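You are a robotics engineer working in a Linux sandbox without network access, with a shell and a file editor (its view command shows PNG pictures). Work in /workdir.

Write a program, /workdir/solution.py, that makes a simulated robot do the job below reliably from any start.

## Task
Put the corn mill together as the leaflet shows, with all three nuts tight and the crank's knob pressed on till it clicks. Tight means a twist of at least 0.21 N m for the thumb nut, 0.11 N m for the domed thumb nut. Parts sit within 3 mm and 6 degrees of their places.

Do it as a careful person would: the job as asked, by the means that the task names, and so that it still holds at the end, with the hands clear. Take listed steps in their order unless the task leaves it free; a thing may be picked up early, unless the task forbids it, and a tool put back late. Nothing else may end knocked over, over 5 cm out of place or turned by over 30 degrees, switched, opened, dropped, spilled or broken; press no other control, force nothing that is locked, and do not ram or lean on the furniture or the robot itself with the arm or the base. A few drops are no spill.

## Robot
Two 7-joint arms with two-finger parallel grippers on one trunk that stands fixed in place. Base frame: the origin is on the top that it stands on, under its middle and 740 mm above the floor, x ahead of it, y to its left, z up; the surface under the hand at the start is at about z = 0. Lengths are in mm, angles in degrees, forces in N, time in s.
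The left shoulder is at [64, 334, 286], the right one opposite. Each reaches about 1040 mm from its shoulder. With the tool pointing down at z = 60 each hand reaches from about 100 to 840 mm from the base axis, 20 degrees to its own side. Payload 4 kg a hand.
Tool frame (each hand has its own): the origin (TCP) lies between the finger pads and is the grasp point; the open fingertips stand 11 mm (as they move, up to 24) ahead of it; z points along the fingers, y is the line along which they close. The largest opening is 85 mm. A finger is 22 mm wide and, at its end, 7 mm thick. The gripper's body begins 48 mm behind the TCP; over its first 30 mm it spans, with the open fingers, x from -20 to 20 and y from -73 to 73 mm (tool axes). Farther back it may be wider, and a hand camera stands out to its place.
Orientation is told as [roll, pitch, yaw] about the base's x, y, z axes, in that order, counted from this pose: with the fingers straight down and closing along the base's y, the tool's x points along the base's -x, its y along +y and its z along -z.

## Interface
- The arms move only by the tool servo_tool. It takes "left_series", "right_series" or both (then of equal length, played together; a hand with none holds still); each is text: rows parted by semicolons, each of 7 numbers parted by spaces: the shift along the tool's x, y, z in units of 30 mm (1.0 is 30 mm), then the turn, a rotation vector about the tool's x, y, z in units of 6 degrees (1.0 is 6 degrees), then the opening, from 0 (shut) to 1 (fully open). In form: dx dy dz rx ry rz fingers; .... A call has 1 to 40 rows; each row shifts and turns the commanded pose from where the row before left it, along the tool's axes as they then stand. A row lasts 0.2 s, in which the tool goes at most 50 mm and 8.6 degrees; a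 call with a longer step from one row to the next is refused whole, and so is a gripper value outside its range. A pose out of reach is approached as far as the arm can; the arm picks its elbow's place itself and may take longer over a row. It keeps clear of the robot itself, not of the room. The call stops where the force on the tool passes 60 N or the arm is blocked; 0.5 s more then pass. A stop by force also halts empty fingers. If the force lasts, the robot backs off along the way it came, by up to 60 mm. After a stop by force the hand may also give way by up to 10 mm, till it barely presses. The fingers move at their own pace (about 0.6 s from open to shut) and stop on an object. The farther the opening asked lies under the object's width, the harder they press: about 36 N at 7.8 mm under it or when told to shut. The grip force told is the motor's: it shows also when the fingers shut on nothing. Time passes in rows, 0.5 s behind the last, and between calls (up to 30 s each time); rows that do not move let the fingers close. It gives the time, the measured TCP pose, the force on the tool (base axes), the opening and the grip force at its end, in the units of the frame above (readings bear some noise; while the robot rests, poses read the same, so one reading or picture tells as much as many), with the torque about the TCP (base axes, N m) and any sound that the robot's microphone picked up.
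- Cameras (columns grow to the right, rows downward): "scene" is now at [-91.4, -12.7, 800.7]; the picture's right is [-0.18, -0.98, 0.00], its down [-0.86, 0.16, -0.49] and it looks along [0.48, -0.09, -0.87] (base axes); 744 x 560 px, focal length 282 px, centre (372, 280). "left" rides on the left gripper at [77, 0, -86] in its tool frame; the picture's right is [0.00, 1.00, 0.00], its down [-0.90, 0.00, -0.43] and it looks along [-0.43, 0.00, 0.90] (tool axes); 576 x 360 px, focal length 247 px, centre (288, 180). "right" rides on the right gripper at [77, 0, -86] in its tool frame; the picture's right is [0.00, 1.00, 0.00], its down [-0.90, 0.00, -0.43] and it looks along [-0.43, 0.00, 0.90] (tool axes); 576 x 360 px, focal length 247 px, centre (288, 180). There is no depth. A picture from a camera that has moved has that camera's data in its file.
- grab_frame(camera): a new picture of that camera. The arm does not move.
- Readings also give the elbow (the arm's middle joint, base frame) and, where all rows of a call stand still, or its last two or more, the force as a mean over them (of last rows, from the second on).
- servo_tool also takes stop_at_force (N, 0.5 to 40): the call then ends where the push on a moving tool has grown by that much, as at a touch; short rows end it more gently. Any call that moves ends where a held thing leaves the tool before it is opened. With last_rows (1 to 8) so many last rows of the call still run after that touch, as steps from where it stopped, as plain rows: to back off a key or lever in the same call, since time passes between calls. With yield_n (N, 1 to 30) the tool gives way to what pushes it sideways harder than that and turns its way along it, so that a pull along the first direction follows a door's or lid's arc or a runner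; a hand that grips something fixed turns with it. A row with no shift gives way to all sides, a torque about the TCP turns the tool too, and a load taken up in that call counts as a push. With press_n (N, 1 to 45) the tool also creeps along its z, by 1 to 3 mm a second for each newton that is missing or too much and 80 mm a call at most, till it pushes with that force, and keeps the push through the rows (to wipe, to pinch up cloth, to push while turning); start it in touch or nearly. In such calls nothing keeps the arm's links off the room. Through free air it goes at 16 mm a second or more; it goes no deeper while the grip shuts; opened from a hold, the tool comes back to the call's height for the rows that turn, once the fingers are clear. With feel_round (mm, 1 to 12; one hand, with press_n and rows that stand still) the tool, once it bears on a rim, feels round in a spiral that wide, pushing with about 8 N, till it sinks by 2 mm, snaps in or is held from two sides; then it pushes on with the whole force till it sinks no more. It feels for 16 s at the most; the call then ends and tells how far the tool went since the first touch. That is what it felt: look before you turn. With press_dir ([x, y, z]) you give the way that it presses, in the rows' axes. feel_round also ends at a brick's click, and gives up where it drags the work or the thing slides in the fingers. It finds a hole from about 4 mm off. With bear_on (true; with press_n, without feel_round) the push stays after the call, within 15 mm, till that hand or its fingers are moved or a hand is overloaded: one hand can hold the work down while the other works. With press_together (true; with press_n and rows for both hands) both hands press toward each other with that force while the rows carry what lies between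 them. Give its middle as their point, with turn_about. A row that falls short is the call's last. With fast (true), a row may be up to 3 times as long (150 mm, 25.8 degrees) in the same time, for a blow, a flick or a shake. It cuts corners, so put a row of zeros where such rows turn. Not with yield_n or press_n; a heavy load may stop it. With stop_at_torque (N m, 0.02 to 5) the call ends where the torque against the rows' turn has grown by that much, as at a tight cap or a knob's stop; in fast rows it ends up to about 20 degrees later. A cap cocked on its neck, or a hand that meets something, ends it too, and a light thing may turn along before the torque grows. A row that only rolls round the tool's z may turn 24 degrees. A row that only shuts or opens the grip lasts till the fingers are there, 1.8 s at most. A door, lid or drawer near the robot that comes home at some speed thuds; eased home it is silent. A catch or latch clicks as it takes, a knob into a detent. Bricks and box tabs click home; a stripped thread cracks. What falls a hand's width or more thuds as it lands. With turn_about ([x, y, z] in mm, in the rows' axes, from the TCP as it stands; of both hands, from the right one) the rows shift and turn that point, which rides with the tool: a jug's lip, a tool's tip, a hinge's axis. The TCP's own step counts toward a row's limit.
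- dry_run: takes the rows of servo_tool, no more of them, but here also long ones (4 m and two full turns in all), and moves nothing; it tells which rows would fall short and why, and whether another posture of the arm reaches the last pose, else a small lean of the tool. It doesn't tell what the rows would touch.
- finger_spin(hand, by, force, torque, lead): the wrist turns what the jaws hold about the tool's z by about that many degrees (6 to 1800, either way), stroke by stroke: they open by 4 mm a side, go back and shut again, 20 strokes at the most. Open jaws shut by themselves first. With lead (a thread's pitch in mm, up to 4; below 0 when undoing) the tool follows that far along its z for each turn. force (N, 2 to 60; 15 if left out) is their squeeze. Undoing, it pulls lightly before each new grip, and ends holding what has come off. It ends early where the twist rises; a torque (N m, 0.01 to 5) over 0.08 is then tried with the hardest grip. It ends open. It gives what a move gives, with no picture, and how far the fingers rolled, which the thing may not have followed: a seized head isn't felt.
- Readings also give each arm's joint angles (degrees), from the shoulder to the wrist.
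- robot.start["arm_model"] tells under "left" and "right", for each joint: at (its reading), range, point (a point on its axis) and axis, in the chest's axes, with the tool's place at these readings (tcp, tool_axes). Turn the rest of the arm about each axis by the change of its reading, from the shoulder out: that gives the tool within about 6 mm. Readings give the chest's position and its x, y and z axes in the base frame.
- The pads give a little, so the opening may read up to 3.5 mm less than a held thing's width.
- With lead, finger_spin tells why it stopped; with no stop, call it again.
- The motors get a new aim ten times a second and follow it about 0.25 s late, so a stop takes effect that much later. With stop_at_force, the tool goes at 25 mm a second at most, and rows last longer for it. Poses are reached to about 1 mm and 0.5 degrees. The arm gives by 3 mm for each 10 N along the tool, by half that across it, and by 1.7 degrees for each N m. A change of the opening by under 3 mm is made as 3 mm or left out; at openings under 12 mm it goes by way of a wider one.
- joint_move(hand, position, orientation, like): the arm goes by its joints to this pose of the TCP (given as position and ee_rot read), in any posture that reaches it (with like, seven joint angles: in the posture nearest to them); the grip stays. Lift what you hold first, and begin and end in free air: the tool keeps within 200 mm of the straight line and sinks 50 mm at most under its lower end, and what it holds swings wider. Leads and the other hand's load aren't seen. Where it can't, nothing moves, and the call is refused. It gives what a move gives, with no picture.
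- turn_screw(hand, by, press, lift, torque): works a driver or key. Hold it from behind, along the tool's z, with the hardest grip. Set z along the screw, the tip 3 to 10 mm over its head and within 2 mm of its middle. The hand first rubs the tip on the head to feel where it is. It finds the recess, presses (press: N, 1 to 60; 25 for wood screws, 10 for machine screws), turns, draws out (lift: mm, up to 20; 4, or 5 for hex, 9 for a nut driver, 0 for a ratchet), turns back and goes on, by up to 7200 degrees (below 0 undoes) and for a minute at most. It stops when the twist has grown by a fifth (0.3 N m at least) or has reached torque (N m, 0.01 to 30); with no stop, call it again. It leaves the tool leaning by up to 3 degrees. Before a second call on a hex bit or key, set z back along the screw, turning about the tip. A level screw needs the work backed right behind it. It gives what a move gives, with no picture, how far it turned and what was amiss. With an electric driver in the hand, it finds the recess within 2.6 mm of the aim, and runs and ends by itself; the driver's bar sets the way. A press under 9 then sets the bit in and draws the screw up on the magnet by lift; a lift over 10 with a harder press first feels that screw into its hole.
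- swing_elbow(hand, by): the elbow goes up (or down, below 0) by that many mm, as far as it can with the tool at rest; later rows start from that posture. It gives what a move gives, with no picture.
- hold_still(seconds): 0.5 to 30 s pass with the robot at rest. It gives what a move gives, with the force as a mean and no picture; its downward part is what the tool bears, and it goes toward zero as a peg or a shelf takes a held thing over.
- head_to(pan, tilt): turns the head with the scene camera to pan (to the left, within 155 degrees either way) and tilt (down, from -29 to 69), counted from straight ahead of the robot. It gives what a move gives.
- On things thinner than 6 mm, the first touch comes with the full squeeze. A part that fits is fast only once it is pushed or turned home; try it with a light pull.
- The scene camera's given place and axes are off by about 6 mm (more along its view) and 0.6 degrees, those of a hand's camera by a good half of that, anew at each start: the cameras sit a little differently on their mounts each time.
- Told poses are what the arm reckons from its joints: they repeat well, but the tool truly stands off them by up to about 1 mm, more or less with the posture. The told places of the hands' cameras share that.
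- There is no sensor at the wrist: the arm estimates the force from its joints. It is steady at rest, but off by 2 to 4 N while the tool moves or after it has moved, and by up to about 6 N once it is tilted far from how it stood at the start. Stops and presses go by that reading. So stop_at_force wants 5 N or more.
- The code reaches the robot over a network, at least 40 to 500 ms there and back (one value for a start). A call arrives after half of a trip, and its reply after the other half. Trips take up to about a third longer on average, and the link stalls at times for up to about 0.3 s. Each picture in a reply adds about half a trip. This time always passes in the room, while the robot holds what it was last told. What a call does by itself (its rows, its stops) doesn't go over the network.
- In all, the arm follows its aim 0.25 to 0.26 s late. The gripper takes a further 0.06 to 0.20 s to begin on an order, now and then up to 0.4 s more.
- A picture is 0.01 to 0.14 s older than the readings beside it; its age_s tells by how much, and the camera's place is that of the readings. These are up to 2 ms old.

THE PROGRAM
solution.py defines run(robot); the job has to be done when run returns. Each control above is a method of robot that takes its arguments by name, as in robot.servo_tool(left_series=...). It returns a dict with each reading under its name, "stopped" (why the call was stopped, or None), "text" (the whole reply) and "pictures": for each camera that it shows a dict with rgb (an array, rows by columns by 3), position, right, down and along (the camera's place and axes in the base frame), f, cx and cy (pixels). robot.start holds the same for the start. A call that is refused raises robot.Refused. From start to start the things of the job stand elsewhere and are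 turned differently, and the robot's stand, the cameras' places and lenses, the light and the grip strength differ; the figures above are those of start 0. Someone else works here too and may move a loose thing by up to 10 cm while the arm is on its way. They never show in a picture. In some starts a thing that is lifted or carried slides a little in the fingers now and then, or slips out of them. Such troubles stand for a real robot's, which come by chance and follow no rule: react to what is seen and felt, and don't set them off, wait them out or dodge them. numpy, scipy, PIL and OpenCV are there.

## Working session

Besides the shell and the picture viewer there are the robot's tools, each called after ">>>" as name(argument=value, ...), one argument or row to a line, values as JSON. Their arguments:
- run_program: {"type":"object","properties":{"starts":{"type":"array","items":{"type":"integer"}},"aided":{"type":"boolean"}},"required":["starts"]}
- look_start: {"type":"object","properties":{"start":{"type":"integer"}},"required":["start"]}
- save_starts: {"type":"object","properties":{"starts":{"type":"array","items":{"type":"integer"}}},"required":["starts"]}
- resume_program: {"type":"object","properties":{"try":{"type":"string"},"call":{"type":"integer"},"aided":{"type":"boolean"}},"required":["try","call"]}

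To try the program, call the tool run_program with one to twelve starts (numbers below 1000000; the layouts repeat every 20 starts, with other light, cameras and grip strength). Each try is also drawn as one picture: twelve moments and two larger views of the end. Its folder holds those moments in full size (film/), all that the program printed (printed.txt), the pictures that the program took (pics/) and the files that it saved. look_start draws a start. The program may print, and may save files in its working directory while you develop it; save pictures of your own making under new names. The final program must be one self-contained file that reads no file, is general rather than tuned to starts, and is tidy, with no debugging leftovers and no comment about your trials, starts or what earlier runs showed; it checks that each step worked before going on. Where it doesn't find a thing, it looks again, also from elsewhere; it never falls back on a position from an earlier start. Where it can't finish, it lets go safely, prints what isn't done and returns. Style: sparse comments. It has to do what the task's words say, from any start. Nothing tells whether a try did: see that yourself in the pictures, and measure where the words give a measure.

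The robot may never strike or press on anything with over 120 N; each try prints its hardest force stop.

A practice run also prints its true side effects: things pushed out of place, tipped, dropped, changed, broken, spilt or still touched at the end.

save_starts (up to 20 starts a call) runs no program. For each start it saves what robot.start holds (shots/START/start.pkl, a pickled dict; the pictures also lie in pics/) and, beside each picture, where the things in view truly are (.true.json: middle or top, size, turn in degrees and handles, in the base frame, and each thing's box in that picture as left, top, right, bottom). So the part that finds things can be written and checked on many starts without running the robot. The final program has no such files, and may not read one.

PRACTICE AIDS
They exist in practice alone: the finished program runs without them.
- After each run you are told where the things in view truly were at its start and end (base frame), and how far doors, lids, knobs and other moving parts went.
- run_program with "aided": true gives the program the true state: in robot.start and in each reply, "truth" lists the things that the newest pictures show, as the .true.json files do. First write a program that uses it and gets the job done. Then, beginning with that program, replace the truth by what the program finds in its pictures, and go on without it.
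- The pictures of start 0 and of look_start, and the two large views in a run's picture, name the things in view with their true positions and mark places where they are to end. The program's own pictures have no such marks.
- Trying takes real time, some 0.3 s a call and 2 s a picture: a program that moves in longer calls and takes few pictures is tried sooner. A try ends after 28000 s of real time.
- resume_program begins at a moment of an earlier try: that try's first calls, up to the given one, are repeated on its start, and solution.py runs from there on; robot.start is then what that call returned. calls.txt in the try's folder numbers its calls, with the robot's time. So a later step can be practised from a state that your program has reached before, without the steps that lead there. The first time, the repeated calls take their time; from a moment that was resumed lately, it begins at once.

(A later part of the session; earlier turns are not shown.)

```bash
cd /workdir && cat src/i_plan.py src/j_scout.py
```

```text
# ---------------------------------------------------------------- choosing grips

# The tilts at which a part can come to rest; the first is the usual one.
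RESTS = {RING_BURR: (0, 90), SPINDLE: (92.1,), CONE_BURR: (0, 106.2, 180), HOPPER: (0, 63, 180), SLEEVE: (0, 90),
         BUSH: (0, 90, 69.4, 180), THUMB_NUT: (0, 90, 180), SETTING_RING: (0, 90), DOMED_NUT: (0, 90, 180),
         KNOB: (83, 0, 180)}
HOVER = 95.0


class Grip:
    """A way to hold a part: the tool's axis runs through `at`, and the fingertips reach past it by `bite`."""

    def __init__(self, at, width, bite, yaw=0.0, tilt=0.0, cost=0.0):
        self.T = tool_pose(at, yaw, tilt) @ shift(z=bite - fingertip(width))
        self.width, self.wide, self.tilt, self.cost = width, width + 16, tilt, cost + abs(tilt) / 3
        self.hand = np.vstack([hand_spheres(self.wide), hand_spheres(width)[:24]])


def bite(depth, tilt):
    """How far fingers at this tilt can reach past a point, if their tips are to end this depth under it."""
    return (depth - 11 * abs(math.sin(math.radians(tilt)))) / abs(math.cos(math.radians(tilt)))


def grips(at, width, depth, yaws=(0,), tilts=(0, 15, 30, 45), cost=0.0):
    return [Grip(at, width, bite(depth, tilt), yaw, side * tilt, cost)
            for yaw in yaws for tilt in tilts for side in ((1, -1) if tilt else (1,))]


def lying_grips(z, width, depth, height, tilts=(40, 50, 60, 130)):
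    """Slanting grips that also suit a round part which lies on its side, with its point z at this height."""
    return [Grip((0, 0, z), width, min(bite(depth, tilt), bite(height - 1, 90 - tilt), 9), 0, side * tilt, 3)
            for tilt in tilts for side in (1, -1)]


GRIPS = {
    DRAWER: [grip for x in (-20, 20) for grip in grips((x, -42.5, 38), 7.8, 8, (0, 180), (0, 20, 40))]
            + [grip for x in (-37.6, 37.6) for grip in grips((x, -22, 30), 5, 9, (90, 270), (0, 20), 8)],
    RING_BURR: grips((0, 0, 19), 55.6, 9.5) + lying_grips(19, 55.6, 9.5, 27),
    SPINDLE: grips((0, 0, 112), 9.8, 18, (0, 30, 60)) + lying_grips(95, 9.8, 18, 6.2, (45, 55, 65)),
    CONE_BURR: grips((0, 0, 27), 21, 8) + lying_grips(26, 21, 7, 11.5, (50, 60, 70, 140)),
    HOPPER: grips((0, 51.3, 51), 4.8, 7.5) + grips((0, -51.3, 51), 4.8, 7.5),
    SLEEVE: grips((0, 0, 63), 19.8, 15) + lying_grips(60, 19.8, 15, 9.9, (40, 50, 60)),
    BRIDGE: grips((0, 0, 7), 32, 5, tilts=(0, 15, 30)),
    BUSH: grips((0, 0, 19), 27, 5.5) + lying_grips(18, 27, 4.5, 13.4),
    THUMB_NUT: grips((0, 0, 9.5), 29.2, 6.5) + lying_grips(8.5, 29.2, 6, 14.6),
    SETTING_RING: grips((0, 0, 9), 33.3, 7) + lying_grips(8, 33.3, 6, 16.8, (40, 50, 60)),
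    CRANK: grips((36, 0, 7), 13.8, 5, (0, 180), (0, 15, 30)),
    DOMED_NUT: grips((0, 0, 7), 24.9, 5) + lying_grips(6, 24.9, 4.5, 12.4),
    KNOB: [Grip((0, 0, 33), 31.8, 8, 0, side * tilt, abs(tilt - 45) / 4 - tilt / 3)
           for tilt in (0, 30, 40, 50, 60, 70, 83, 130) for side in (1, -1)],
}
FAR_DRAWER_GRIPS = grips((0, 63, 28), 5, 9, (0, 180), cost=8) + [
    grip for x in (-37.6, 37.6) for grip in grips((x, 15, 30), 5, 9, (90, 270), cost=8)]


class Plan:
    """An arm, a grip, and the tool's pose in the part's frame."""

    def __init__(self, cost, arm, grip, hold):
        self.cost, self.arm, self.grip, self.hold = cost, arm, grip, hold


def strain(arm, tool, top, hand, ignore, least=1.5):
    """How awkward it is to come straight down to this tool pose from that height: inf if it cannot be done."""
    if (apply(tool, hand[:, :3])[:, 2] - hand[:, 3]).min() < 0.3 or tool[2, 2] > -0.1:
        return np.inf
    ends = [arm.chain.posture(raised(tool, h)) for h in (0, top)]
    if ends[0] is None or ends[1] is None or np.abs(ends[0] - ends[1]).max() > 60:
        return np.inf
    qs = [arm.chain.refine(raised(tool, h), ends[0] + (ends[1] - ends[0]) * h / top) for h in (0, 8, *np.arange(20, top, 22), top)]
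    if any(q is None for q in qs):
        return np.inf
    qs = np.array(qs)
    free, slack = arm.room.clearance(arm, qs, hand, ignore, other=False).min(), arm.chain.slack(qs)
    if free < least or slack < 3:
        return np.inf
    return max(15 - free, 0) + 60 / slack + max(np.abs(qs[:, 6]).max() - 70, 0) / 10 + max(45 - qs[:, 3].min(), 0) / 3


def best_spin(arm, thing, T, hold, hand, top, ignore=(), least=1.5):
    """Of the turns about its axis that the thing allows at T, the one that strains the arm least: (strain, turn)."""
    spins = [turn(Z, angle) for angle in range(0, 360, thing.model.period or 15)]
    slants = [abs((T @ spin @ hold)[2, 1]) for spin in spins]
    return min(((strain(arm, T @ spin @ hold, top, hand, [thing, *ignore], least) + 40 * slant if slant < 0.3 else np.inf, spin)
                for spin, slant in zip(spins, slants)), key=first)


def ways_to_take(thing, arms, choice, ignore=()):
    """Plans to pick the thing up, those with the plainest grips first."""
    for grip, arm in itertools.product(sorted(choice, key=lambda grip: grip.cost), arms):
        cost, spin = best_spin(arm, thing, thing.T, grip.T, grip.hand, HOVER, ignore, 2.5)
        if cost < np.inf:
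            yield Plan(grip.cost + cost, arm, grip, spin @ grip.T)


def plan_move(takes, thing, goal, top, ignore=()):
    """The best of these plans for lowering the thing onto the goal from that height, or None."""
    best = np.inf, None
    for plan in takes:
        if best[0] < plan.grip.cost + 4:
            break
        cost = plan.cost + best_spin(plan.arm, thing, goal, plan.grip.T, plan.grip.hand, top, ignore)[0]
        best = min(best, (cost, plan), key=first)
    return best[1]


def resting(model, place, yaw, tilt):
    return shift(*place[:2]) @ turn(Z, yaw) @ top_view(model, tilt)[0]


def plan_crank_stop(arms, crank, nut_hold):
    """Poses in which one hand forks the crank's end and leaves the other room to turn the nut: (cost, arm, pose)."""
    hand, options = hand_spheres(40), []
    for arm in arms:
        turning = [arm.twin.chain.posture(raised(nut_hold @ turn(Z, yaw), h)) for yaw in range(0, 360, 45) for h in (0, 70)]
        turning = np.array([q for q in turning if q is not None])
        for by, tilt in itertools.product(range(-45, 46, 15), (45, 60, 72, -60, -72)) if len(turning) > 8 else ():
            tool = crank.T @ Grip((PIN_X, 0, 6), 22, min(bite(14, tilt), 9), by + 180 * (tilt > 0), tilt).T
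            cost = strain(arm, tool, 60, hand, [crank])
            gap = arm.twin.gap_to_twin(turning, arm.chain.posture(tool), hand[::2]) if cost < np.inf else 0
            if gap > 32:
                options.append((cost + abs(by) / 8 + max(70 - gap, 0) / 2, arm, tool))
    return sorted(options, key=first)


# ---------------------------------------------------------------- looking around

# Things that may be taken for each other are told apart together; the big ones come first.
KINDS = ([CASE], [DRAWER], [HOPPER], [HOLDER], [BRIDGE], [CRANK], [KNOB], [RING_BURR, SLEEVE, SLEEVE, CONE_BURR],
         [BUSH, THUMB_NUT, THUMB_NUT, SETTING_RING], [DOMED_NUT])


class Station:
    """A tool pose from which an arm's camera sees the target clear of the fingers, slanting towards the yaw."""

    def __init__(self, arm, target, yaw, slant, distance):
        sight = apply(arm.camera, distance * unit(np.array([0, -0.24, 1])))
        self.arm, self.T, self.distance = arm, tool_pose(target, yaw, slant - 12) @ shift(*-sight), distance
        self.q, hand = arm.chain.posture(self.T), hand_spheres(FULL_GAP)
        self.free = (self.q is not None and (apply(self.T, hand[:, :3])[:, 2] - hand[:, 3]).min() > arm.room.floor
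                     and arm.room.clearance(arm, self.q, hand, other=False)[0] > 25)

    def covers(self, points, things=()):
        lens = self.arm.lens
        lens.T = self.T @ self.arm.camera
        row = lens.project(points)[:, 1] / lens.size[1]
        return lens.shows(points, things, 15) & (row < 0.63) & (np.linalg.norm(points - lens.eye, axis=1) < self.distance + 100)

    def effort(self):
        return 1 + np.abs(self.q - self.arm.q).max() / 250

    def visit(self):
        """The picture from there, or None if the arm finds no way."""
        try:
            self.arm.travel(self.T)
        except NoWay:
            return None
        return self.arm.room.look(self.arm)


class Scout:
    """Keeps the places of the room's things true to what the cameras show."""

    def __init__(self, room):
        self.room, self.cells = room, None
        room.inventory = [Thing(model, None, lost=True) for model in itertools.chain([LEAFLET], *KINDS)]
        room.inventory.append(Thing(SPINDLE, shift(z=8), room.the(HOLDER)))

    @property
    def free_arms(self):
        return [arm for arm in self.room.arms if arm.load is None]

    def overview(self, find):
        """What find() makes of the head's picture; the head turns while that is nothing."""
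        for pan in None, 0, -25, 25:
            if pan is not None:
                self.room.arms[0].call('head_to', pan=pan, tilt=58)
            found = find(self.room.look())
            if found is not None:
                return found
        return None

    def survey(self):
        room, leaflet = self.room, self.room.the(LEAFLET)
        for arm in room.arms:
            arm.go(raised(arm.T, max(room.floor + 40 - arm.T[2, 3], 0)))
        room.table = self.overview(find_table)
        if room.table is None:
            raise Trouble('the table is not to be seen')
        cells = apply(room.table, list(itertools.product(range(-385, 386, 22), range(-583, 584, 22), [10])))
        self.cells = cells[room.fixed_distance(cells) > 10]
        for arm in room.arms:
            views = [room.look(arm)]
            arm.park()
            note('calibrated', calibrate(arm, views + [room.look(arm)]))
        leaflet.own = self.overview(lambda view: find_leaflet(view, room))
        leaflet.lost = leaflet.own is None
        views = self.search()
        if not leaflet.lost:
            seek(leaflet, views, room.things, 36, np.arange(-5, 5.1))
            settle(leaflet, views, room.things)

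    def search(self):
        """Looks for all that is lost: first round where it was, then all over the table, ever more closely."""
        room, views, sighted, doubts = self.room, [], {}, []
        wanted = [thing for thing in room.inventory if thing.lost and thing.model is not LEAFLET]
        last = np.array([thing.centre * [1, 1, 0] for thing in wanted if thing.own is not None])
        rounds = [(np.inf, 1, 400, 60), (np.inf, 1, 360, 10), (np.inf, 2, 330, 30)]
        rounds = [(140, 2, 300, 6), (280, 2, 330, 15)] + rounds if len(last) else rounds
        for count, (reach, times, distance, spare) in enumerate(rounds):
            room.floor = 230.0 if room.the(CASE).lost or room.the(HOLDER).lost else 100.0
            cells = self.cells[self.open_space(self.cells) > 8]
            if reach < np.inf:
                cells = cells[np.linalg.norm(cells[:, None] - last, axis=-1).min(1) < reach]
            cells = cells[sum((self.shown(cells, view) for view in views), np.zeros(len(cells))) < times]
            views += self.sweep(cells, distance, spare)
            views += filter(None, (self.look_closely(doubt.hull[::9], 230, 0, 180, 15) for doubt in doubts[:3]))
            doubts = self.recognise(wanted, views, sighted, anyhow=len(last) or count > 1)
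            note('still lost', [thing.name for thing in wanted if thing.lost])
            if not any(thing.lost for thing in wanted):
                break
        if not room.the(CASE).lost:
            room.floor = 180.0 if room.the(HOLDER).lost else 100.0
            if room.the(CASE) in wanted:
                self.find_front(room.the(CASE))
        return views

    def open_space(self, points):
        return functools.reduce(np.minimum, [thing.distance(points) for thing in self.room.things], self.room.fixed_distance(points))

    def shown(self, cells, view):
        return view.shows(cells, self.room.things, 15) & (np.linalg.norm(cells - view.eye, axis=1) < 520)

    def sweep(self, cells, distance, spare):
        """Takes pictures till they show all but so many of the cells, as far as the arms can."""
        stations = []
        for arm, (x, y) in itertools.product(self.free_arms, np.unique(np.rint(cells[:, :2] / 100), axis=0) * 100):
            target = np.array([x, y, 0])
            for yaw in heading(target - arm.chain.shoulder) + np.array([0, 90, 180, 270]):
                tries = (Station(arm, target, yaw, slant, distance + more) for slant, more in ((5, 0), (20, 80), (-20, 80)))
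                stations += itertools.islice((station for station in tries if station.free), 1)
        covered, worth, views = {station: station.covers(cells) for station in stations}, np.ones(len(cells)), []
        while stations and worth.sum() > spare and len(views) < 12:
            stations.sort(key=lambda station: -worth[covered[station]].sum() / station.effort())
            gains = [worth[station.covers(cells, self.room.things)].sum() / station.effort() for station in stations[:10]]
            if max(gains) < spare / 10:
                break
            station = stations.pop(np.argmax(gains))
            view = station.visit()
            if view:
                views.append(view)
                worth[covered[station]] *= 0.5
                worth[self.shown(cells, view)] = 0
        note('swept', len(cells), len(views), worth.sum())
        return views

    def look_closely(self, points, distance, yaw, spread, slant):
        """A picture of the points, slanting towards about this heading; None if there is none to be had."""
        options = [(abs(by) / spread + less / 10, Station(arm, points.mean(0), yaw + by + 180 * (side < 0), side * (slant - less), distance))
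                   for arm in self.free_arms for by in np.linspace(-spread, spread, 9) for side in (1, -1) for less in (0, 15)]
        options = [(cost + station.effort() - 6 * station.covers(points, self.room.things).mean(), station)
                   for cost, station in options if station.free]
        return next(filter(None, (station.visit() for _, station in sorted(options, key=first)[:4])), None)

    def recognise(self, wanted, views, sighted, anyhow):
        """Places those of the wanted things that the pictures show; gives the doubtful sightings of the others."""
        room, doubts = self.room, []
        for thing in wanted:
            thing.lost = True
        for kind in (*KINDS, [SPINDLE]):
            things, candidates = [thing for thing in wanted if thing.model in kind], []
            for model, view in itertools.product(dict.fromkeys(thing.model for thing in things), views):
                for tilt in RESTS.get(model, (0,))[:None if anyhow else 1]:
                    if (model, tilt, view) not in sighted:
                        count = kind.count(model) + (1 if model.radius > 55 else 3)
                        sighted[model, tilt, view] = sightings(view, room, model, tilt, count, room.things)
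                    candidates += sighted[model, tilt, view]
            found, runners_up = identify(candidates, views, room.things, [thing.model for thing in things])
            doubts += runners_up
            for seen in found:
                thing = next(thing for thing in things if thing.lost and thing.model is seen.model)
                thing.own, thing.lost = seen.T, False
        return doubts

    def find_front(self, case):
        """The case's long sides look alike from above; its label tells the front."""
        for _ in range(4):
            face = apply(case.T, list(itertools.product((-73, 0, 73), [-62], (20, 40))))
            view = self.look_closely(face, 280, heading(case.T[:3, 1]), 45, 40)
            if view:
                self.confirm(case, view)
                if shows_label(view, case, [thing for thing in self.room.things if thing is not case]):
                    return
            case.T = case.T @ turn(Z, 180)
        case.lost = True

    def confirm(self, thing, view, closely=False):
        """Fits the thing anew; where the picture has nothing or something else there, it counts as lost."""
        thing, things = thing.root, self.room.things
        before = thing.T
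        score, share = refit(thing, view, things, 0.5 if thing.model is CASE else 3.0)
        note('confirm', thing.name, score, share, (thing.T - before)[:3, 3], rotvec(inverse(before) @ thing.T)[2])
        if share < 0.15:
            thing.T = before
        elif score < (0.3 if thing.model is CASE else 0.36):
            thing.T, thing.lost = before, True
            raise Trouble(f'the {thing.name} is not where it was')
        if closely:
            rivals = [Thing(thing.model, spun(thing, flip)) for flip in flips(thing)[1:]]
            rivals += [Thing(model, thing.T) for kind in KINDS if thing.model in kind and thing.T[2, 2] > 0.9
                       for model in dict.fromkeys(kind) if model is not thing.model]
            scores = [refit(rival, view, [other for other in things if other is not thing])[0] for rival in rivals]
            note('rivals', np.array(scores))
            if max(scores, default=0) > score + 0.04:
                rival = rivals[np.argmax(scores)]
                thing.T = rival.T
                for other in self.room.loose:
                    other.lost = rival.model is not thing.model and other.model in (rival.model, thing.model)
                raise Trouble(f'the {thing.name} is not as it seemed')

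    def glance(self, view):
        """Notes which of the loose things in plain sight are no longer at their places."""
        for thing in self.room.loose + [self.room.the(HOLDER)]:
            if not thing.lost and np.linalg.norm(thing.centre - view.eye) < 380 and view.shows(thing.hull[::9]).all():
                score, share = refit(Thing(thing.model, thing.T), view, [other for other in self.room.things if other is not thing])
                thing.lost = share > 0.8 and score < 0.27
                note('glance', thing.name, score, share)
```

```bash
cd /workdir && cat src/k_job.py src/l_steps.py
```

```text
# ---------------------------------------------------------------- handling parts

LANE = Box((-52, 52), (-208, -55), (0, 60))  # what the drawer needs in front of the case


class Hands:
    """Takes parts, carries them and puts them down."""

    def __init__(self, robot):
        self.room = Room()
        self.arms = [Arm(robot, name, self.room) for name in ('left', 'right')]
        self.scout = Scout(self.room)
        self.case = self.room.the(CASE)

    def reach_for(self, thing, plan):
        """Brings the open fingers round the thing."""
        arm = plan.arm
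        note('reach for', thing.name, arm.name, plan.grip.tilt, plan.cost)
        arm.travel(raised(thing.T @ plan.hold, HOVER), [thing.T @ plan.hold])
        arm.fingers(plan.grip.wide)
        view = self.room.look(arm)
        self.scout.confirm(thing, view, closely=thing.base is None)
        tool = thing.T @ plan.hold
        over = thing.hull[:, 2].max() + 8 - (apply(tool, plan.grip.hand[:, :3])[:, 2] - plan.grip.hand[:, 3]).min()
        arm.go(raised(tool, min(over, HOVER)), step=15)
        self.scout.confirm(thing, self.room.look(arm))
        self.scout.glance(view)
        tool = thing.T @ plan.hold
        arm.go(raised(tool, min(over, HOVER)))
        arm.go(tool, step=4, stop_at_force=12)

    def take(self, thing, plan):
        arm = plan.arm
        self.reach_for(thing, plan)
        arm.fingers(0)
        note('gripped', arm.gap, plan.grip.width, arm.squeeze, arm.force)
        if not -3.5 < arm.gap - plan.grip.width < 3:
            arm.fingers(plan.grip.wide)
            thing.root.lost = True
            raise Trouble(f'the fingers missed the {thing.name}')
        thing.ride_on(arm)
        thing.own = shift(y=inverse(plan.hold)[1, 3] - thing.own[1, 3]) @ thing.own
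        arm.load, arm.grip = thing, plan.grip
        fit_in_hand(thing, self.room.look(arm))
        tool = arm.aim
        arm.go(raised(tool, 30), step=10)
        arm.go(raised(tool, HOVER), step=25)

    def let_go(self, arm, base, seat, up):
        thing, arm.load = arm.load, None
        note('let go', thing.name, (inverse(base.T @ seat if base else seat) @ thing.T)[:3, 3], arm.force)
        thing.base, thing.own = base, seat
        arm.fingers(arm.grip.wide - 4)
        arm.go(raised(arm.aim, 20), step=8)
        arm.go(raised(arm.aim, up - 20), step=25)

    def free_places(self, thing, tilts):
        """Poses in which the thing could rest out of the way, the handiest first."""
        room, cells = self.room, self.scout.cells
        space = np.minimum.reduce([room.edge_distance(cells) - 20, room.fixed_distance(cells) - 50]
                                  + [other.distance(cells) - other.hull[:, 2].max() / 4 for other in room.things
                                     if other is not thing and other.base not in self.arms])
        if not self.case.lost:
            space = np.minimum(space, LANE.distance(apply(inverse(self.case.T), cells)) - 10)
        space -= thing.model.radius
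        reach = np.array([np.linalg.norm((cells - arm.chain.shoulder)[:, :2], axis=1) for arm in self.arms])
        cost = np.linalg.norm(cells - thing.centre, axis=1) / 10 + np.maximum(70 - space, 0) + np.abs(reach - 460).mean(0) / 4
        cost[space < 15] = np.inf
        for _ in range(8):
            if cost.min() == np.inf:
                return
            place = cells[cost.argmin()]
            cost[np.linalg.norm(cells - place, axis=1) < 80] = np.inf
            for tilt in tilts:
                yaws = range(0, 360, 45) if tilt % 180 or thing.model.period else (0,)
                yield from (resting(thing.model, place, yaw, tilt) for yaw in yaws)

    def set_down(self, arm, places):
        """Puts the load on the table, in the first of these poses that the arm manages."""
        thing = arm.load
        for place in places:
            cost, spin = best_spin(arm, thing, place, inverse(thing.own), arm.grip.hand, HOVER, least=0)
            if cost < np.inf:
                arm.travel(raised(place @ spin @ inverse(thing.own), HOVER))
                fit_in_hand(thing, self.room.look(arm))
                tool = place @ spin @ inverse(thing.own)
                arm.go(raised(tool, 12), step=15)
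                arm.line(raised(tool, -3), step=1.5, stop_at_force=5)
                self.let_go(arm, None, shift(*(thing.T - place)[:2, 3]) @ place, HOVER)
                return
        raise NoWay(f'there is no place for the {thing.name}')

    def set_aside(self, thing, suits=lambda: True):
        """Moves a loose thing to a free place that suits; tells whether there was a way."""
        start, tilt = thing.T, angle_between(thing.T[:3, 2], Z)
        takes = list(ways_to_take(thing, self.arms, GRIPS[thing.model] + FAR_DRAWER_GRIPS * (thing.model is DRAWER)))
        tilts = [rest for rest in RESTS.get(thing.model, (0,)) if rest < 150]
        tilts = tilts[:1] if tilt < 150 else [rest for rest in tilts if rest > 0][:1]
        for place in self.free_places(thing, tilts) if takes else ():
            plan = plan_move(takes, thing, place, HOVER)
            thing.T = place
            suitable = plan and suits()
            thing.T = start
            if suitable:
                note('set aside', thing.name, place[:3, 3])
                self.take(thing, plan)
                self.set_down(plan.arm, itertools.chain([place], self.free_places(thing, tilts)))
                return True
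        return False

    def prepare(self, thing, goal, top, arms, choice):
        """A plan to bring the thing to the goal; where there is none, it or its neighbours are moved first."""
        def plan(ignore=()):
            return plan_move(ways_to_take(thing, arms, choice, ignore), thing, goal, top, ignore)
        for _ in range(4):
            direct = plan()
            if direct:
                return direct
            others = [other for other in self.room.loose if other is not thing]
            hindered = plan(others)
            if hindered:
                hand = np.vstack([apply(T @ hindered.hold, hindered.grip.hand[:, :3]) for T in (thing.T, goal)])
                if any(self.set_aside(other) for other in sorted(others, key=lambda other: other.distance(hand).min())[:2]):
                    continue
            if thing.base or not self.set_aside(thing, plan):
                break
        raise NoWay(f'no grip suits the {thing.name}')

    def head_room(self, goal, entry):
        """From how high the load comes down: it arrives above all of the mill."""
        mill = max(thing.hull[:, 2].max() for thing in self.room.things if thing.root is self.case)
        return max(entry + 30, mill + 15 - goal[2, 3])

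    def aim(self, arm, base, seat):
        """Looks at the load and at where it goes; gives the tool's pose that has the load on its seat."""
        view = self.room.look(arm)
        fit_in_hand(arm.load, view)
        self.scout.confirm(base, view)
        if base.model is CRANK:
            self.find_crank(view)
        return base.T @ seat @ inverse(arm.load.own)

    def find_crank(self, view):
        crank, things = self.room.the(CRANK), self.room.things
        start = crank.own
        for span in 20, 180:
            yaw, score = fit_along(crank, view, things, lambda by: turn(Z, by) @ start, np.arange(-span, span, 1.5))
            note('crank', yaw, score)
            if score > 0.35:
                return
        crank.own = start

    def line_up(self, arm, base, seat, entry):
        """Brings the load to just above its way in; gives the tool's pose that has it on the seat."""
        load, top = arm.load, self.head_room(base.T @ seat, entry)
        cost, spin = best_spin(arm, load, base.T @ seat, inverse(load.own), arm.grip.hand, top, least=0)
        if cost == np.inf:
            raise NoWay(f'the {load.name} cannot be put on in this grip')
        tool = base.T @ seat @ spin @ inverse(load.own)
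        arm.travel(raised(tool, top), [tool])
        for _ in range(2):
            tool = self.aim(arm, base, seat @ spin)
            if strain(arm, tool, entry + 4, arm.grip.hand, [load], -1) == np.inf:
                raise NoWay(f'the {load.name} sits askew in the fingers')
            arm.go(raised(tool, entry + 4), step=12)
        return tool

    def sink(self, arm, tool):
        """Lowers the tool to this pose, feeling for the way in at each rim; tells how far it stays short."""
        def short():
            return arm.T[2, 3] - tool[2, 3]
        for _ in range(4):
            start = short()
            heights = np.r_[np.arange(start, start - 8, -2), np.arange(start - 8, 6, -4), np.arange(6, -2.1, -2)]
            arm.play([raised(tool, h) for h in np.unique(heights[(heights < start) & (heights > -2.1)])[::-1]], stop_at_force=7)
            note('sink', arm.reply['stopped'], arm.T[:3, 3] - tool[:3, 3], arm.force)
            if short() < 2:
                break
            stuck = short()
            if arm.load.model is CRANK and stuck < 15:
                self.feel_for_square(arm)
            if short() > stuck - 1.5:
                arm.press(8, [arm.aim] * 5, feel_round=5)
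            note('feel', arm.T[:3, 3] - tool[:3, 3], arm.force)
            tool = shift(*(arm.T - tool)[:2, 3]) @ tool
            if not 2 < short() < stuck - 1.5:
                break
        arm.press(8, [arm.aim] * 6)
        note('press', arm.T[:3, 3] - tool[:3, 3], arm.force)
        return short()

    def feel_for_square(self, arm):
        """Turns the crank to and fro on the spindle, so that it drops onto the square."""
        hub, start = arm.load.T[:3, 3], arm.T[2, 3]
        for side in 1, -1:
            angles = side * np.r_[np.arange(3, 50, 3), np.arange(48, -1, -4)]
            arm.press(5, [shift(*hub) @ turn(Z, angle) @ shift(*-hub) @ arm.aim for angle in angles])
            if arm.T[2, 3] < start - 1.5:
                break

    def insert(self, arm, base, seat, entry, within=3.0):
        """Lowers the load onto its seat, and keeps hold of it."""
        short = self.sink(arm, self.line_up(arm, base, seat, entry))
        if short > 2:
            fit_in_hand(arm.load, self.room.look(arm))
            short = (arm.load.T - base.T @ seat)[2, 3]
        if short > within:
            raise Trouble(f'the {arm.load.name} stays {short:.0f} mm above its seat')

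    def put_back(self, arm):
        if arm.load.model is SPINDLE and abs(arm.grip.tilt) < 40 and not self.room.the(HOLDER).lost:
            self.insert(arm, self.room.the(HOLDER), shift(z=8), 21)
            self.let_go(arm, self.room.the(HOLDER), shift(z=8), HOVER)
        else:
            self.set_down(arm, self.free_places(arm.load, RESTS.get(arm.load.model, (0,))[:2]))

    def withdraw(self):
        """Takes both hands straight up and away from what they were at."""
        for arm in sorted(self.arms, key=lambda arm: arm.busy):
            arm.aim = arm.T
            if arm.load is None and arm.squeeze > 5:
                arm.fingers(arm.gap + 14)
            if arm.busy:
                arm.twin.park(arm.q)
            hand, near = arm.spheres(), self.room.things
            points = apply(arm.T, hand[:, :3])
            tops = [thing.hull[:, 2].max() for thing in near if thing is not arm.load
                    and np.linalg.norm((thing.centre - arm.T[:3, 3])[:2]) < thing.model.radius + 100 and thing.model is not LEAFLET]
            rise = max(tops + [80]) + 25 - (points[:, 2] - hand[:, 3]).min()
            while rise > 0 and arm.chain.posture(raised(arm.T, rise)) is None:
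                rise -= 15
            if rise > 0:
                arm.line(raised(arm.T, rise), step=5, stop_at_force=20)
            arm.busy = False


# ---------------------------------------------------------------- the job

class Step:
    """A part, its seat on the case, and how far above the seat its way in begins. Nuts have a thread and a torque."""

    def __init__(self, model, x, y, z, entry, pitch=None, torque=None):
        self.model, self.seat, self.entry, self.pitch, self.torque = model, shift(x, y, z), entry, pitch, torque


STEPS = (Step(DRAWER, 0, -21.3, 12, 20), Step(RING_BURR, 0, 0, 74, 8), Step(SPINDLE, 0, 0, 61, 21),
         Step(CONE_BURR, 0, 0, 84, 130), Step(HOPPER, 0, 0, 93, 120),
         Step(SLEEVE, POST_X, 0, 74, 103), Step(SLEEVE, -POST_X, 0, 74, 103),
         Step(BRIDGE, 0, 0, 150, 63), Step(BUSH, 0, 0, 150, 63),
         Step(THUMB_NUT, POST_X, 0, 162, 15, 1.25, 0.32), Step(THUMB_NUT, -POST_X, 0, 162, 15, 1.25, 0.32),
         Step(SETTING_RING, 0, 0, 174, 39), Step(CRANK, 0, 0, 190, 23),
         Step(DOMED_NUT, 0, 0, 201, 12, 1.0, 0.18), Step(KNOB, PIN_X, 0, 201, 21))
THREAD = 8.0  # a nut takes hold this far above its seat


class Job(Hands):
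    def part_for(self, step):
        """The part that is on its seat already, else the one in a hand, else a loose one."""
        parts = [thing for thing in self.room.things if thing.model is step.model]
        seated = [thing for thing in parts if thing.root is self.case]
        here = [thing for thing in seated if step.model is DRAWER
                or np.linalg.norm((thing.T - self.case.T @ step.seat)[:2, 3]) < 30]
        free = sorted((thing for thing in parts if thing not in seated), key=lambda thing: thing.base not in self.arms)
        if self.case.lost or not here + free:
            raise Trouble(f'the {(CASE if self.case.lost else step.model).name} is not to be found')
        return (here + free)[0]

    def fetch(self, thing, seat, entry, arms=None, choice=None):
        """Gives the arm that then holds the thing."""
        arms, choice = arms or self.arms, choice or GRIPS[thing.model]
        if thing.base in self.arms and (thing.base not in arms or thing.base.grip not in choice):
            self.put_back(thing.base)
        if thing.base not in self.arms:
            goal = self.case.T @ seat
            self.take(thing, self.prepare(thing, goal, self.head_room(goal, entry), arms, choice))
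        return thing.base

    def height_of(self, thing, seat, view, top):
        """How far above its seat the picture has a part of the mill, and how well it fits there."""
        self.scout.confirm(self.case, view)
        kept = thing.own
        found = fit_along(thing, view, self.room.things, lambda z: raised(seat, z), np.arange(-1.0, top))
        thing.own = kept
        note('height', thing.name, *found)
        return found

    def put_on(self, step, thing):
        arm = self.fetch(thing, step.seat, step.entry)
        self.insert(arm, self.case, step.seat, step.entry)
        self.let_go(arm, self.case, step.seat, max(step.entry + 30, 80))
        self.height_of(thing, step.seat, self.room.look(arm), 12)

    def slide_in(self, step, drawer):
        if drawer.base is not self.case:
            if drawer.base is None:
                self.clear_lane(drawer)
            self.feed(drawer, step)
        self.push_home(drawer, step.seat)

    def clear_lane(self, drawer):
        for _ in range(6):
            others = [thing for thing in self.room.loose if thing is not drawer
                      and LANE.distance(apply(inverse(self.case.T), thing.hull)).min() < 3]
            if not others:
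                return
            if not any(self.set_aside(thing) for thing in others):
                break
        raise NoWay('the way of the drawer cannot be cleared')

    def feed(self, drawer, step):
        """Slides the drawer in as far as the fingers allow."""
        out = shift(0, -114, 2.5) @ step.seat
        arm = self.fetch(drawer, out, step.entry)
        arm.go(self.line_up(arm, self.case, out, step.entry), step=4, stop_at_force=10)
        tool = self.aim(arm, self.case, out)
        across, inward = self.case.T[:3, 0], self.case.T[:3, 1]
        for side, up in (0, 0), (0, 1.5), (0, -2), (1.5, 0), (-1.5, 0):
            mouth = shift(*side * across + up * Z) @ tool
            arm.go(mouth)
            if not arm.line(shift(*inward * 22) @ mouth, step=2.5, stop_at_force=6):
                break
        else:
            arm.line(tool)
            raise Trouble('the drawer does not enter')
        arm.line(shift(*inward * 84) @ raised(tool, -1), step=4, stop_at_force=8)
        left = (inverse(self.case.T @ step.seat) @ drawer.T)[1, 3]
        if left < -45:
            arm.line(tool, step=10)
            raise Trouble('the drawer jams')
        self.let_go(arm, self.case, shift(y=left) @ step.seat, 80)

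    def drawer_gap(self, drawer, seat, view):
        """How far the drawer stands out."""
        self.scout.confirm(self.case, view)
        gap, score = fit_along(drawer, view, self.room.things, lambda y: shift(y=-y) @ seat, np.arange(-1, 60, 1.5))
        note('drawer', gap, score)
        return gap

    def push_home(self, drawer, seat):
        """Pushes the drawer by its knob, with the fingers shut."""
        pushes = [Grip((0, -76 - 8, 23), 0, bite(8, tilt), yaw, tilt).T for yaw in (90, -90) for tilt in (0, 15, -15)]
        cost, arm, push = min(((sum(strain(arm, self.case.T @ T @ push, 90, hand_spheres(0), [drawer]) for T in (drawer.own, seat))
                                + 10 * abs(push[1, 2]), arm, push) for arm in self.arms for push in pushes), key=first)
        if cost == np.inf:
            raise NoWay('the drawer is out of reach')
        arm.travel(raised(drawer.T @ push, 90), [drawer.T @ push])
        arm.fingers(60)
        gap = self.drawer_gap(drawer, seat, self.room.look(arm))
        start, inward = drawer.T @ push, self.case.T[:3, 1]
        arm.fingers(0)
        arm.go(raised(start, 90), raised(start, 30), step=20)
        arm.go(start, step=4, stop_at_force=10)
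        arm.line(shift(*inward * max(gap - 2, 0)) @ start, step=4, stop_at_force=12)
        arm.line(shift(*inward * (gap + 13)) @ start, step=1.5, stop_at_force=5)
        note('pushed', arm.reply['stopped'], (arm.T - start)[:3, 3] @ inward - gap, arm.force)
        arm.go(shift(*inward * -10) @ arm.aim, step=5)
        arm.go(raised(arm.aim, 90), step=25)
        arm.fingers(60)
        if self.drawer_gap(drawer, seat, self.room.look(arm)) > 2:
            raise Trouble('the drawer is not home')
        drawer.own = seat

    def screw_on(self, step, nut):
        arms, upright, stop = self.arms, [grip for grip in GRIPS[nut.model] if grip.tilt == 0], None
        if nut.model is DOMED_NUT:
            stops = plan_crank_stop(self.arms, self.room.the(CRANK), self.case.T @ step.seat @ upright[0].T)
            if not stops:
                raise NoWay('no hand can hold the crank')
            _, holder, stop = stops[0]
            arms, stop = [holder.twin], inverse(self.room.the(CRANK).T) @ stop
            note('stop', holder.name, stops[0][0], stop[:3, 2], stop[:3, 0])
        start = raised(step.seat, THREAD)
        if nut.base is self.case:
            plan = min(ways_to_take(nut, arms, upright), key=lambda plan: plan.cost, default=None)
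            if plan is None:
                raise NoWay(f'the {nut.name} is out of reach')
            arm, arm.grip = plan.arm, plan.grip
        else:
            arm, plan = self.fetch(nut, start, step.entry - THREAD, arms, upright), None
        if stop is not None:
            self.hold_crank(arm.twin, stop)
        if plan:
            self.reach_for(nut, plan)
        else:
            self.insert(arm, self.case, start, step.entry - THREAD)
            arm.load, nut.base, nut.own = None, self.case, start
        self.tighten(arm, nut, step)
        arm.fingers(arm.grip.wide)
        arm.go(raised(arm.aim, 80), step=15)
        self.height_of(nut, step.seat, self.room.look(arm), 12)
        if stop is not None:
            arm.twin.fingers(38)
            self.withdraw()

    def hold_crank(self, arm, stop):
        """Forks the crank's end, or the spindle would turn along with the nut."""
        crank = self.room.the(CRANK)
        arm.travel(raised(crank.T @ stop, 60), [crank.T @ stop])
        arm.fingers(40)
        view, level = self.room.look(arm), crank.own
        self.scout.confirm(self.case, view)
        crank.own = level @ turn(Y, 7)  # till the nut is tight, it hangs
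        self.find_crank(view)
        crank.own = crank.own @ turn(Y, -7)
        arm.go(raised(crank.T @ stop, 60))
        arm.go(crank.T @ stop, step=4, stop_at_force=10)
        arm.fingers(25)
        arm.busy = True

    def tighten(self, arm, nut, step):
        for _ in range(6):
            reply = arm.call('finger_spin', hand=arm.name, by=1800, lead=step.pitch, torque=step.torque)
            arm.aim, arm.opening = arm.T, arm.gap / FULL_GAP
            note('spin', (inverse(self.case.T @ step.seat @ arm.grip.T) @ arm.T)[:3, 3], arm.force, arm.torque)
            height, score = self.height_of(nut, step.seat, self.room.look(arm), 12)
            if 'torque asked for' in (reply['stopped'] or ''):
                nut.own = step.seat
                return
        raise Trouble(f'the {nut.name} does not get tight')

    def press_on(self, step, knob):
        crank = self.room.the(CRANK)
        seat = shift(PIN_X, 0, 11)
        arm = self.fetch(knob, crank.own @ seat, step.entry)
        tool = self.line_up(arm, crank, seat, step.entry)
        arm.line(tool, step=2, stop_at_force=6)
        note('knob on', arm.T[:3, 3] - tool[:3, 3], arm.force)
        for push in 10, 18, 26, 34:
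            text = arm.press(push, [arm.aim] * 8)
            note('press knob', push, arm.T[:3, 3] - tool[:3, 3], arm.force)
            if 'click' in text:
                break
        self.let_go(arm, crank, seat, 80)
        self.room.look(arm)

    def do(self, step):
        """Does one step, with a few more tries if it goes wrong."""
        action = {DRAWER: self.slide_in, KNOB: self.press_on}.get(step.model, self.screw_on if step.pitch else self.put_on)
        for attempt in range(6):
            try:
                if attempt:
                    self.withdraw()
                if any(thing.lost for thing in self.room.inventory if thing.model is not LEAFLET):
                    self.scout.search()
                for arm in self.arms:
                    if arm.load and (arm.load.model is not step.model or attempt % 2 == 0):
                        self.put_back(arm)
                return action(step, self.part_for(step))
            except Trouble as trouble:
                print(f'{step.model.name}: {trouble}')
                note('TROUBLE', str(trouble))
        raise Trouble(f'the {step.model.name} could not be fitted')

    def leave(self):
        """Puts down what is held and draws the arms in."""
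        self.withdraw()
        for arm in self.arms:
            if arm.load:
                self.put_back(arm)
        for arm in self.arms:
            arm.park()
```

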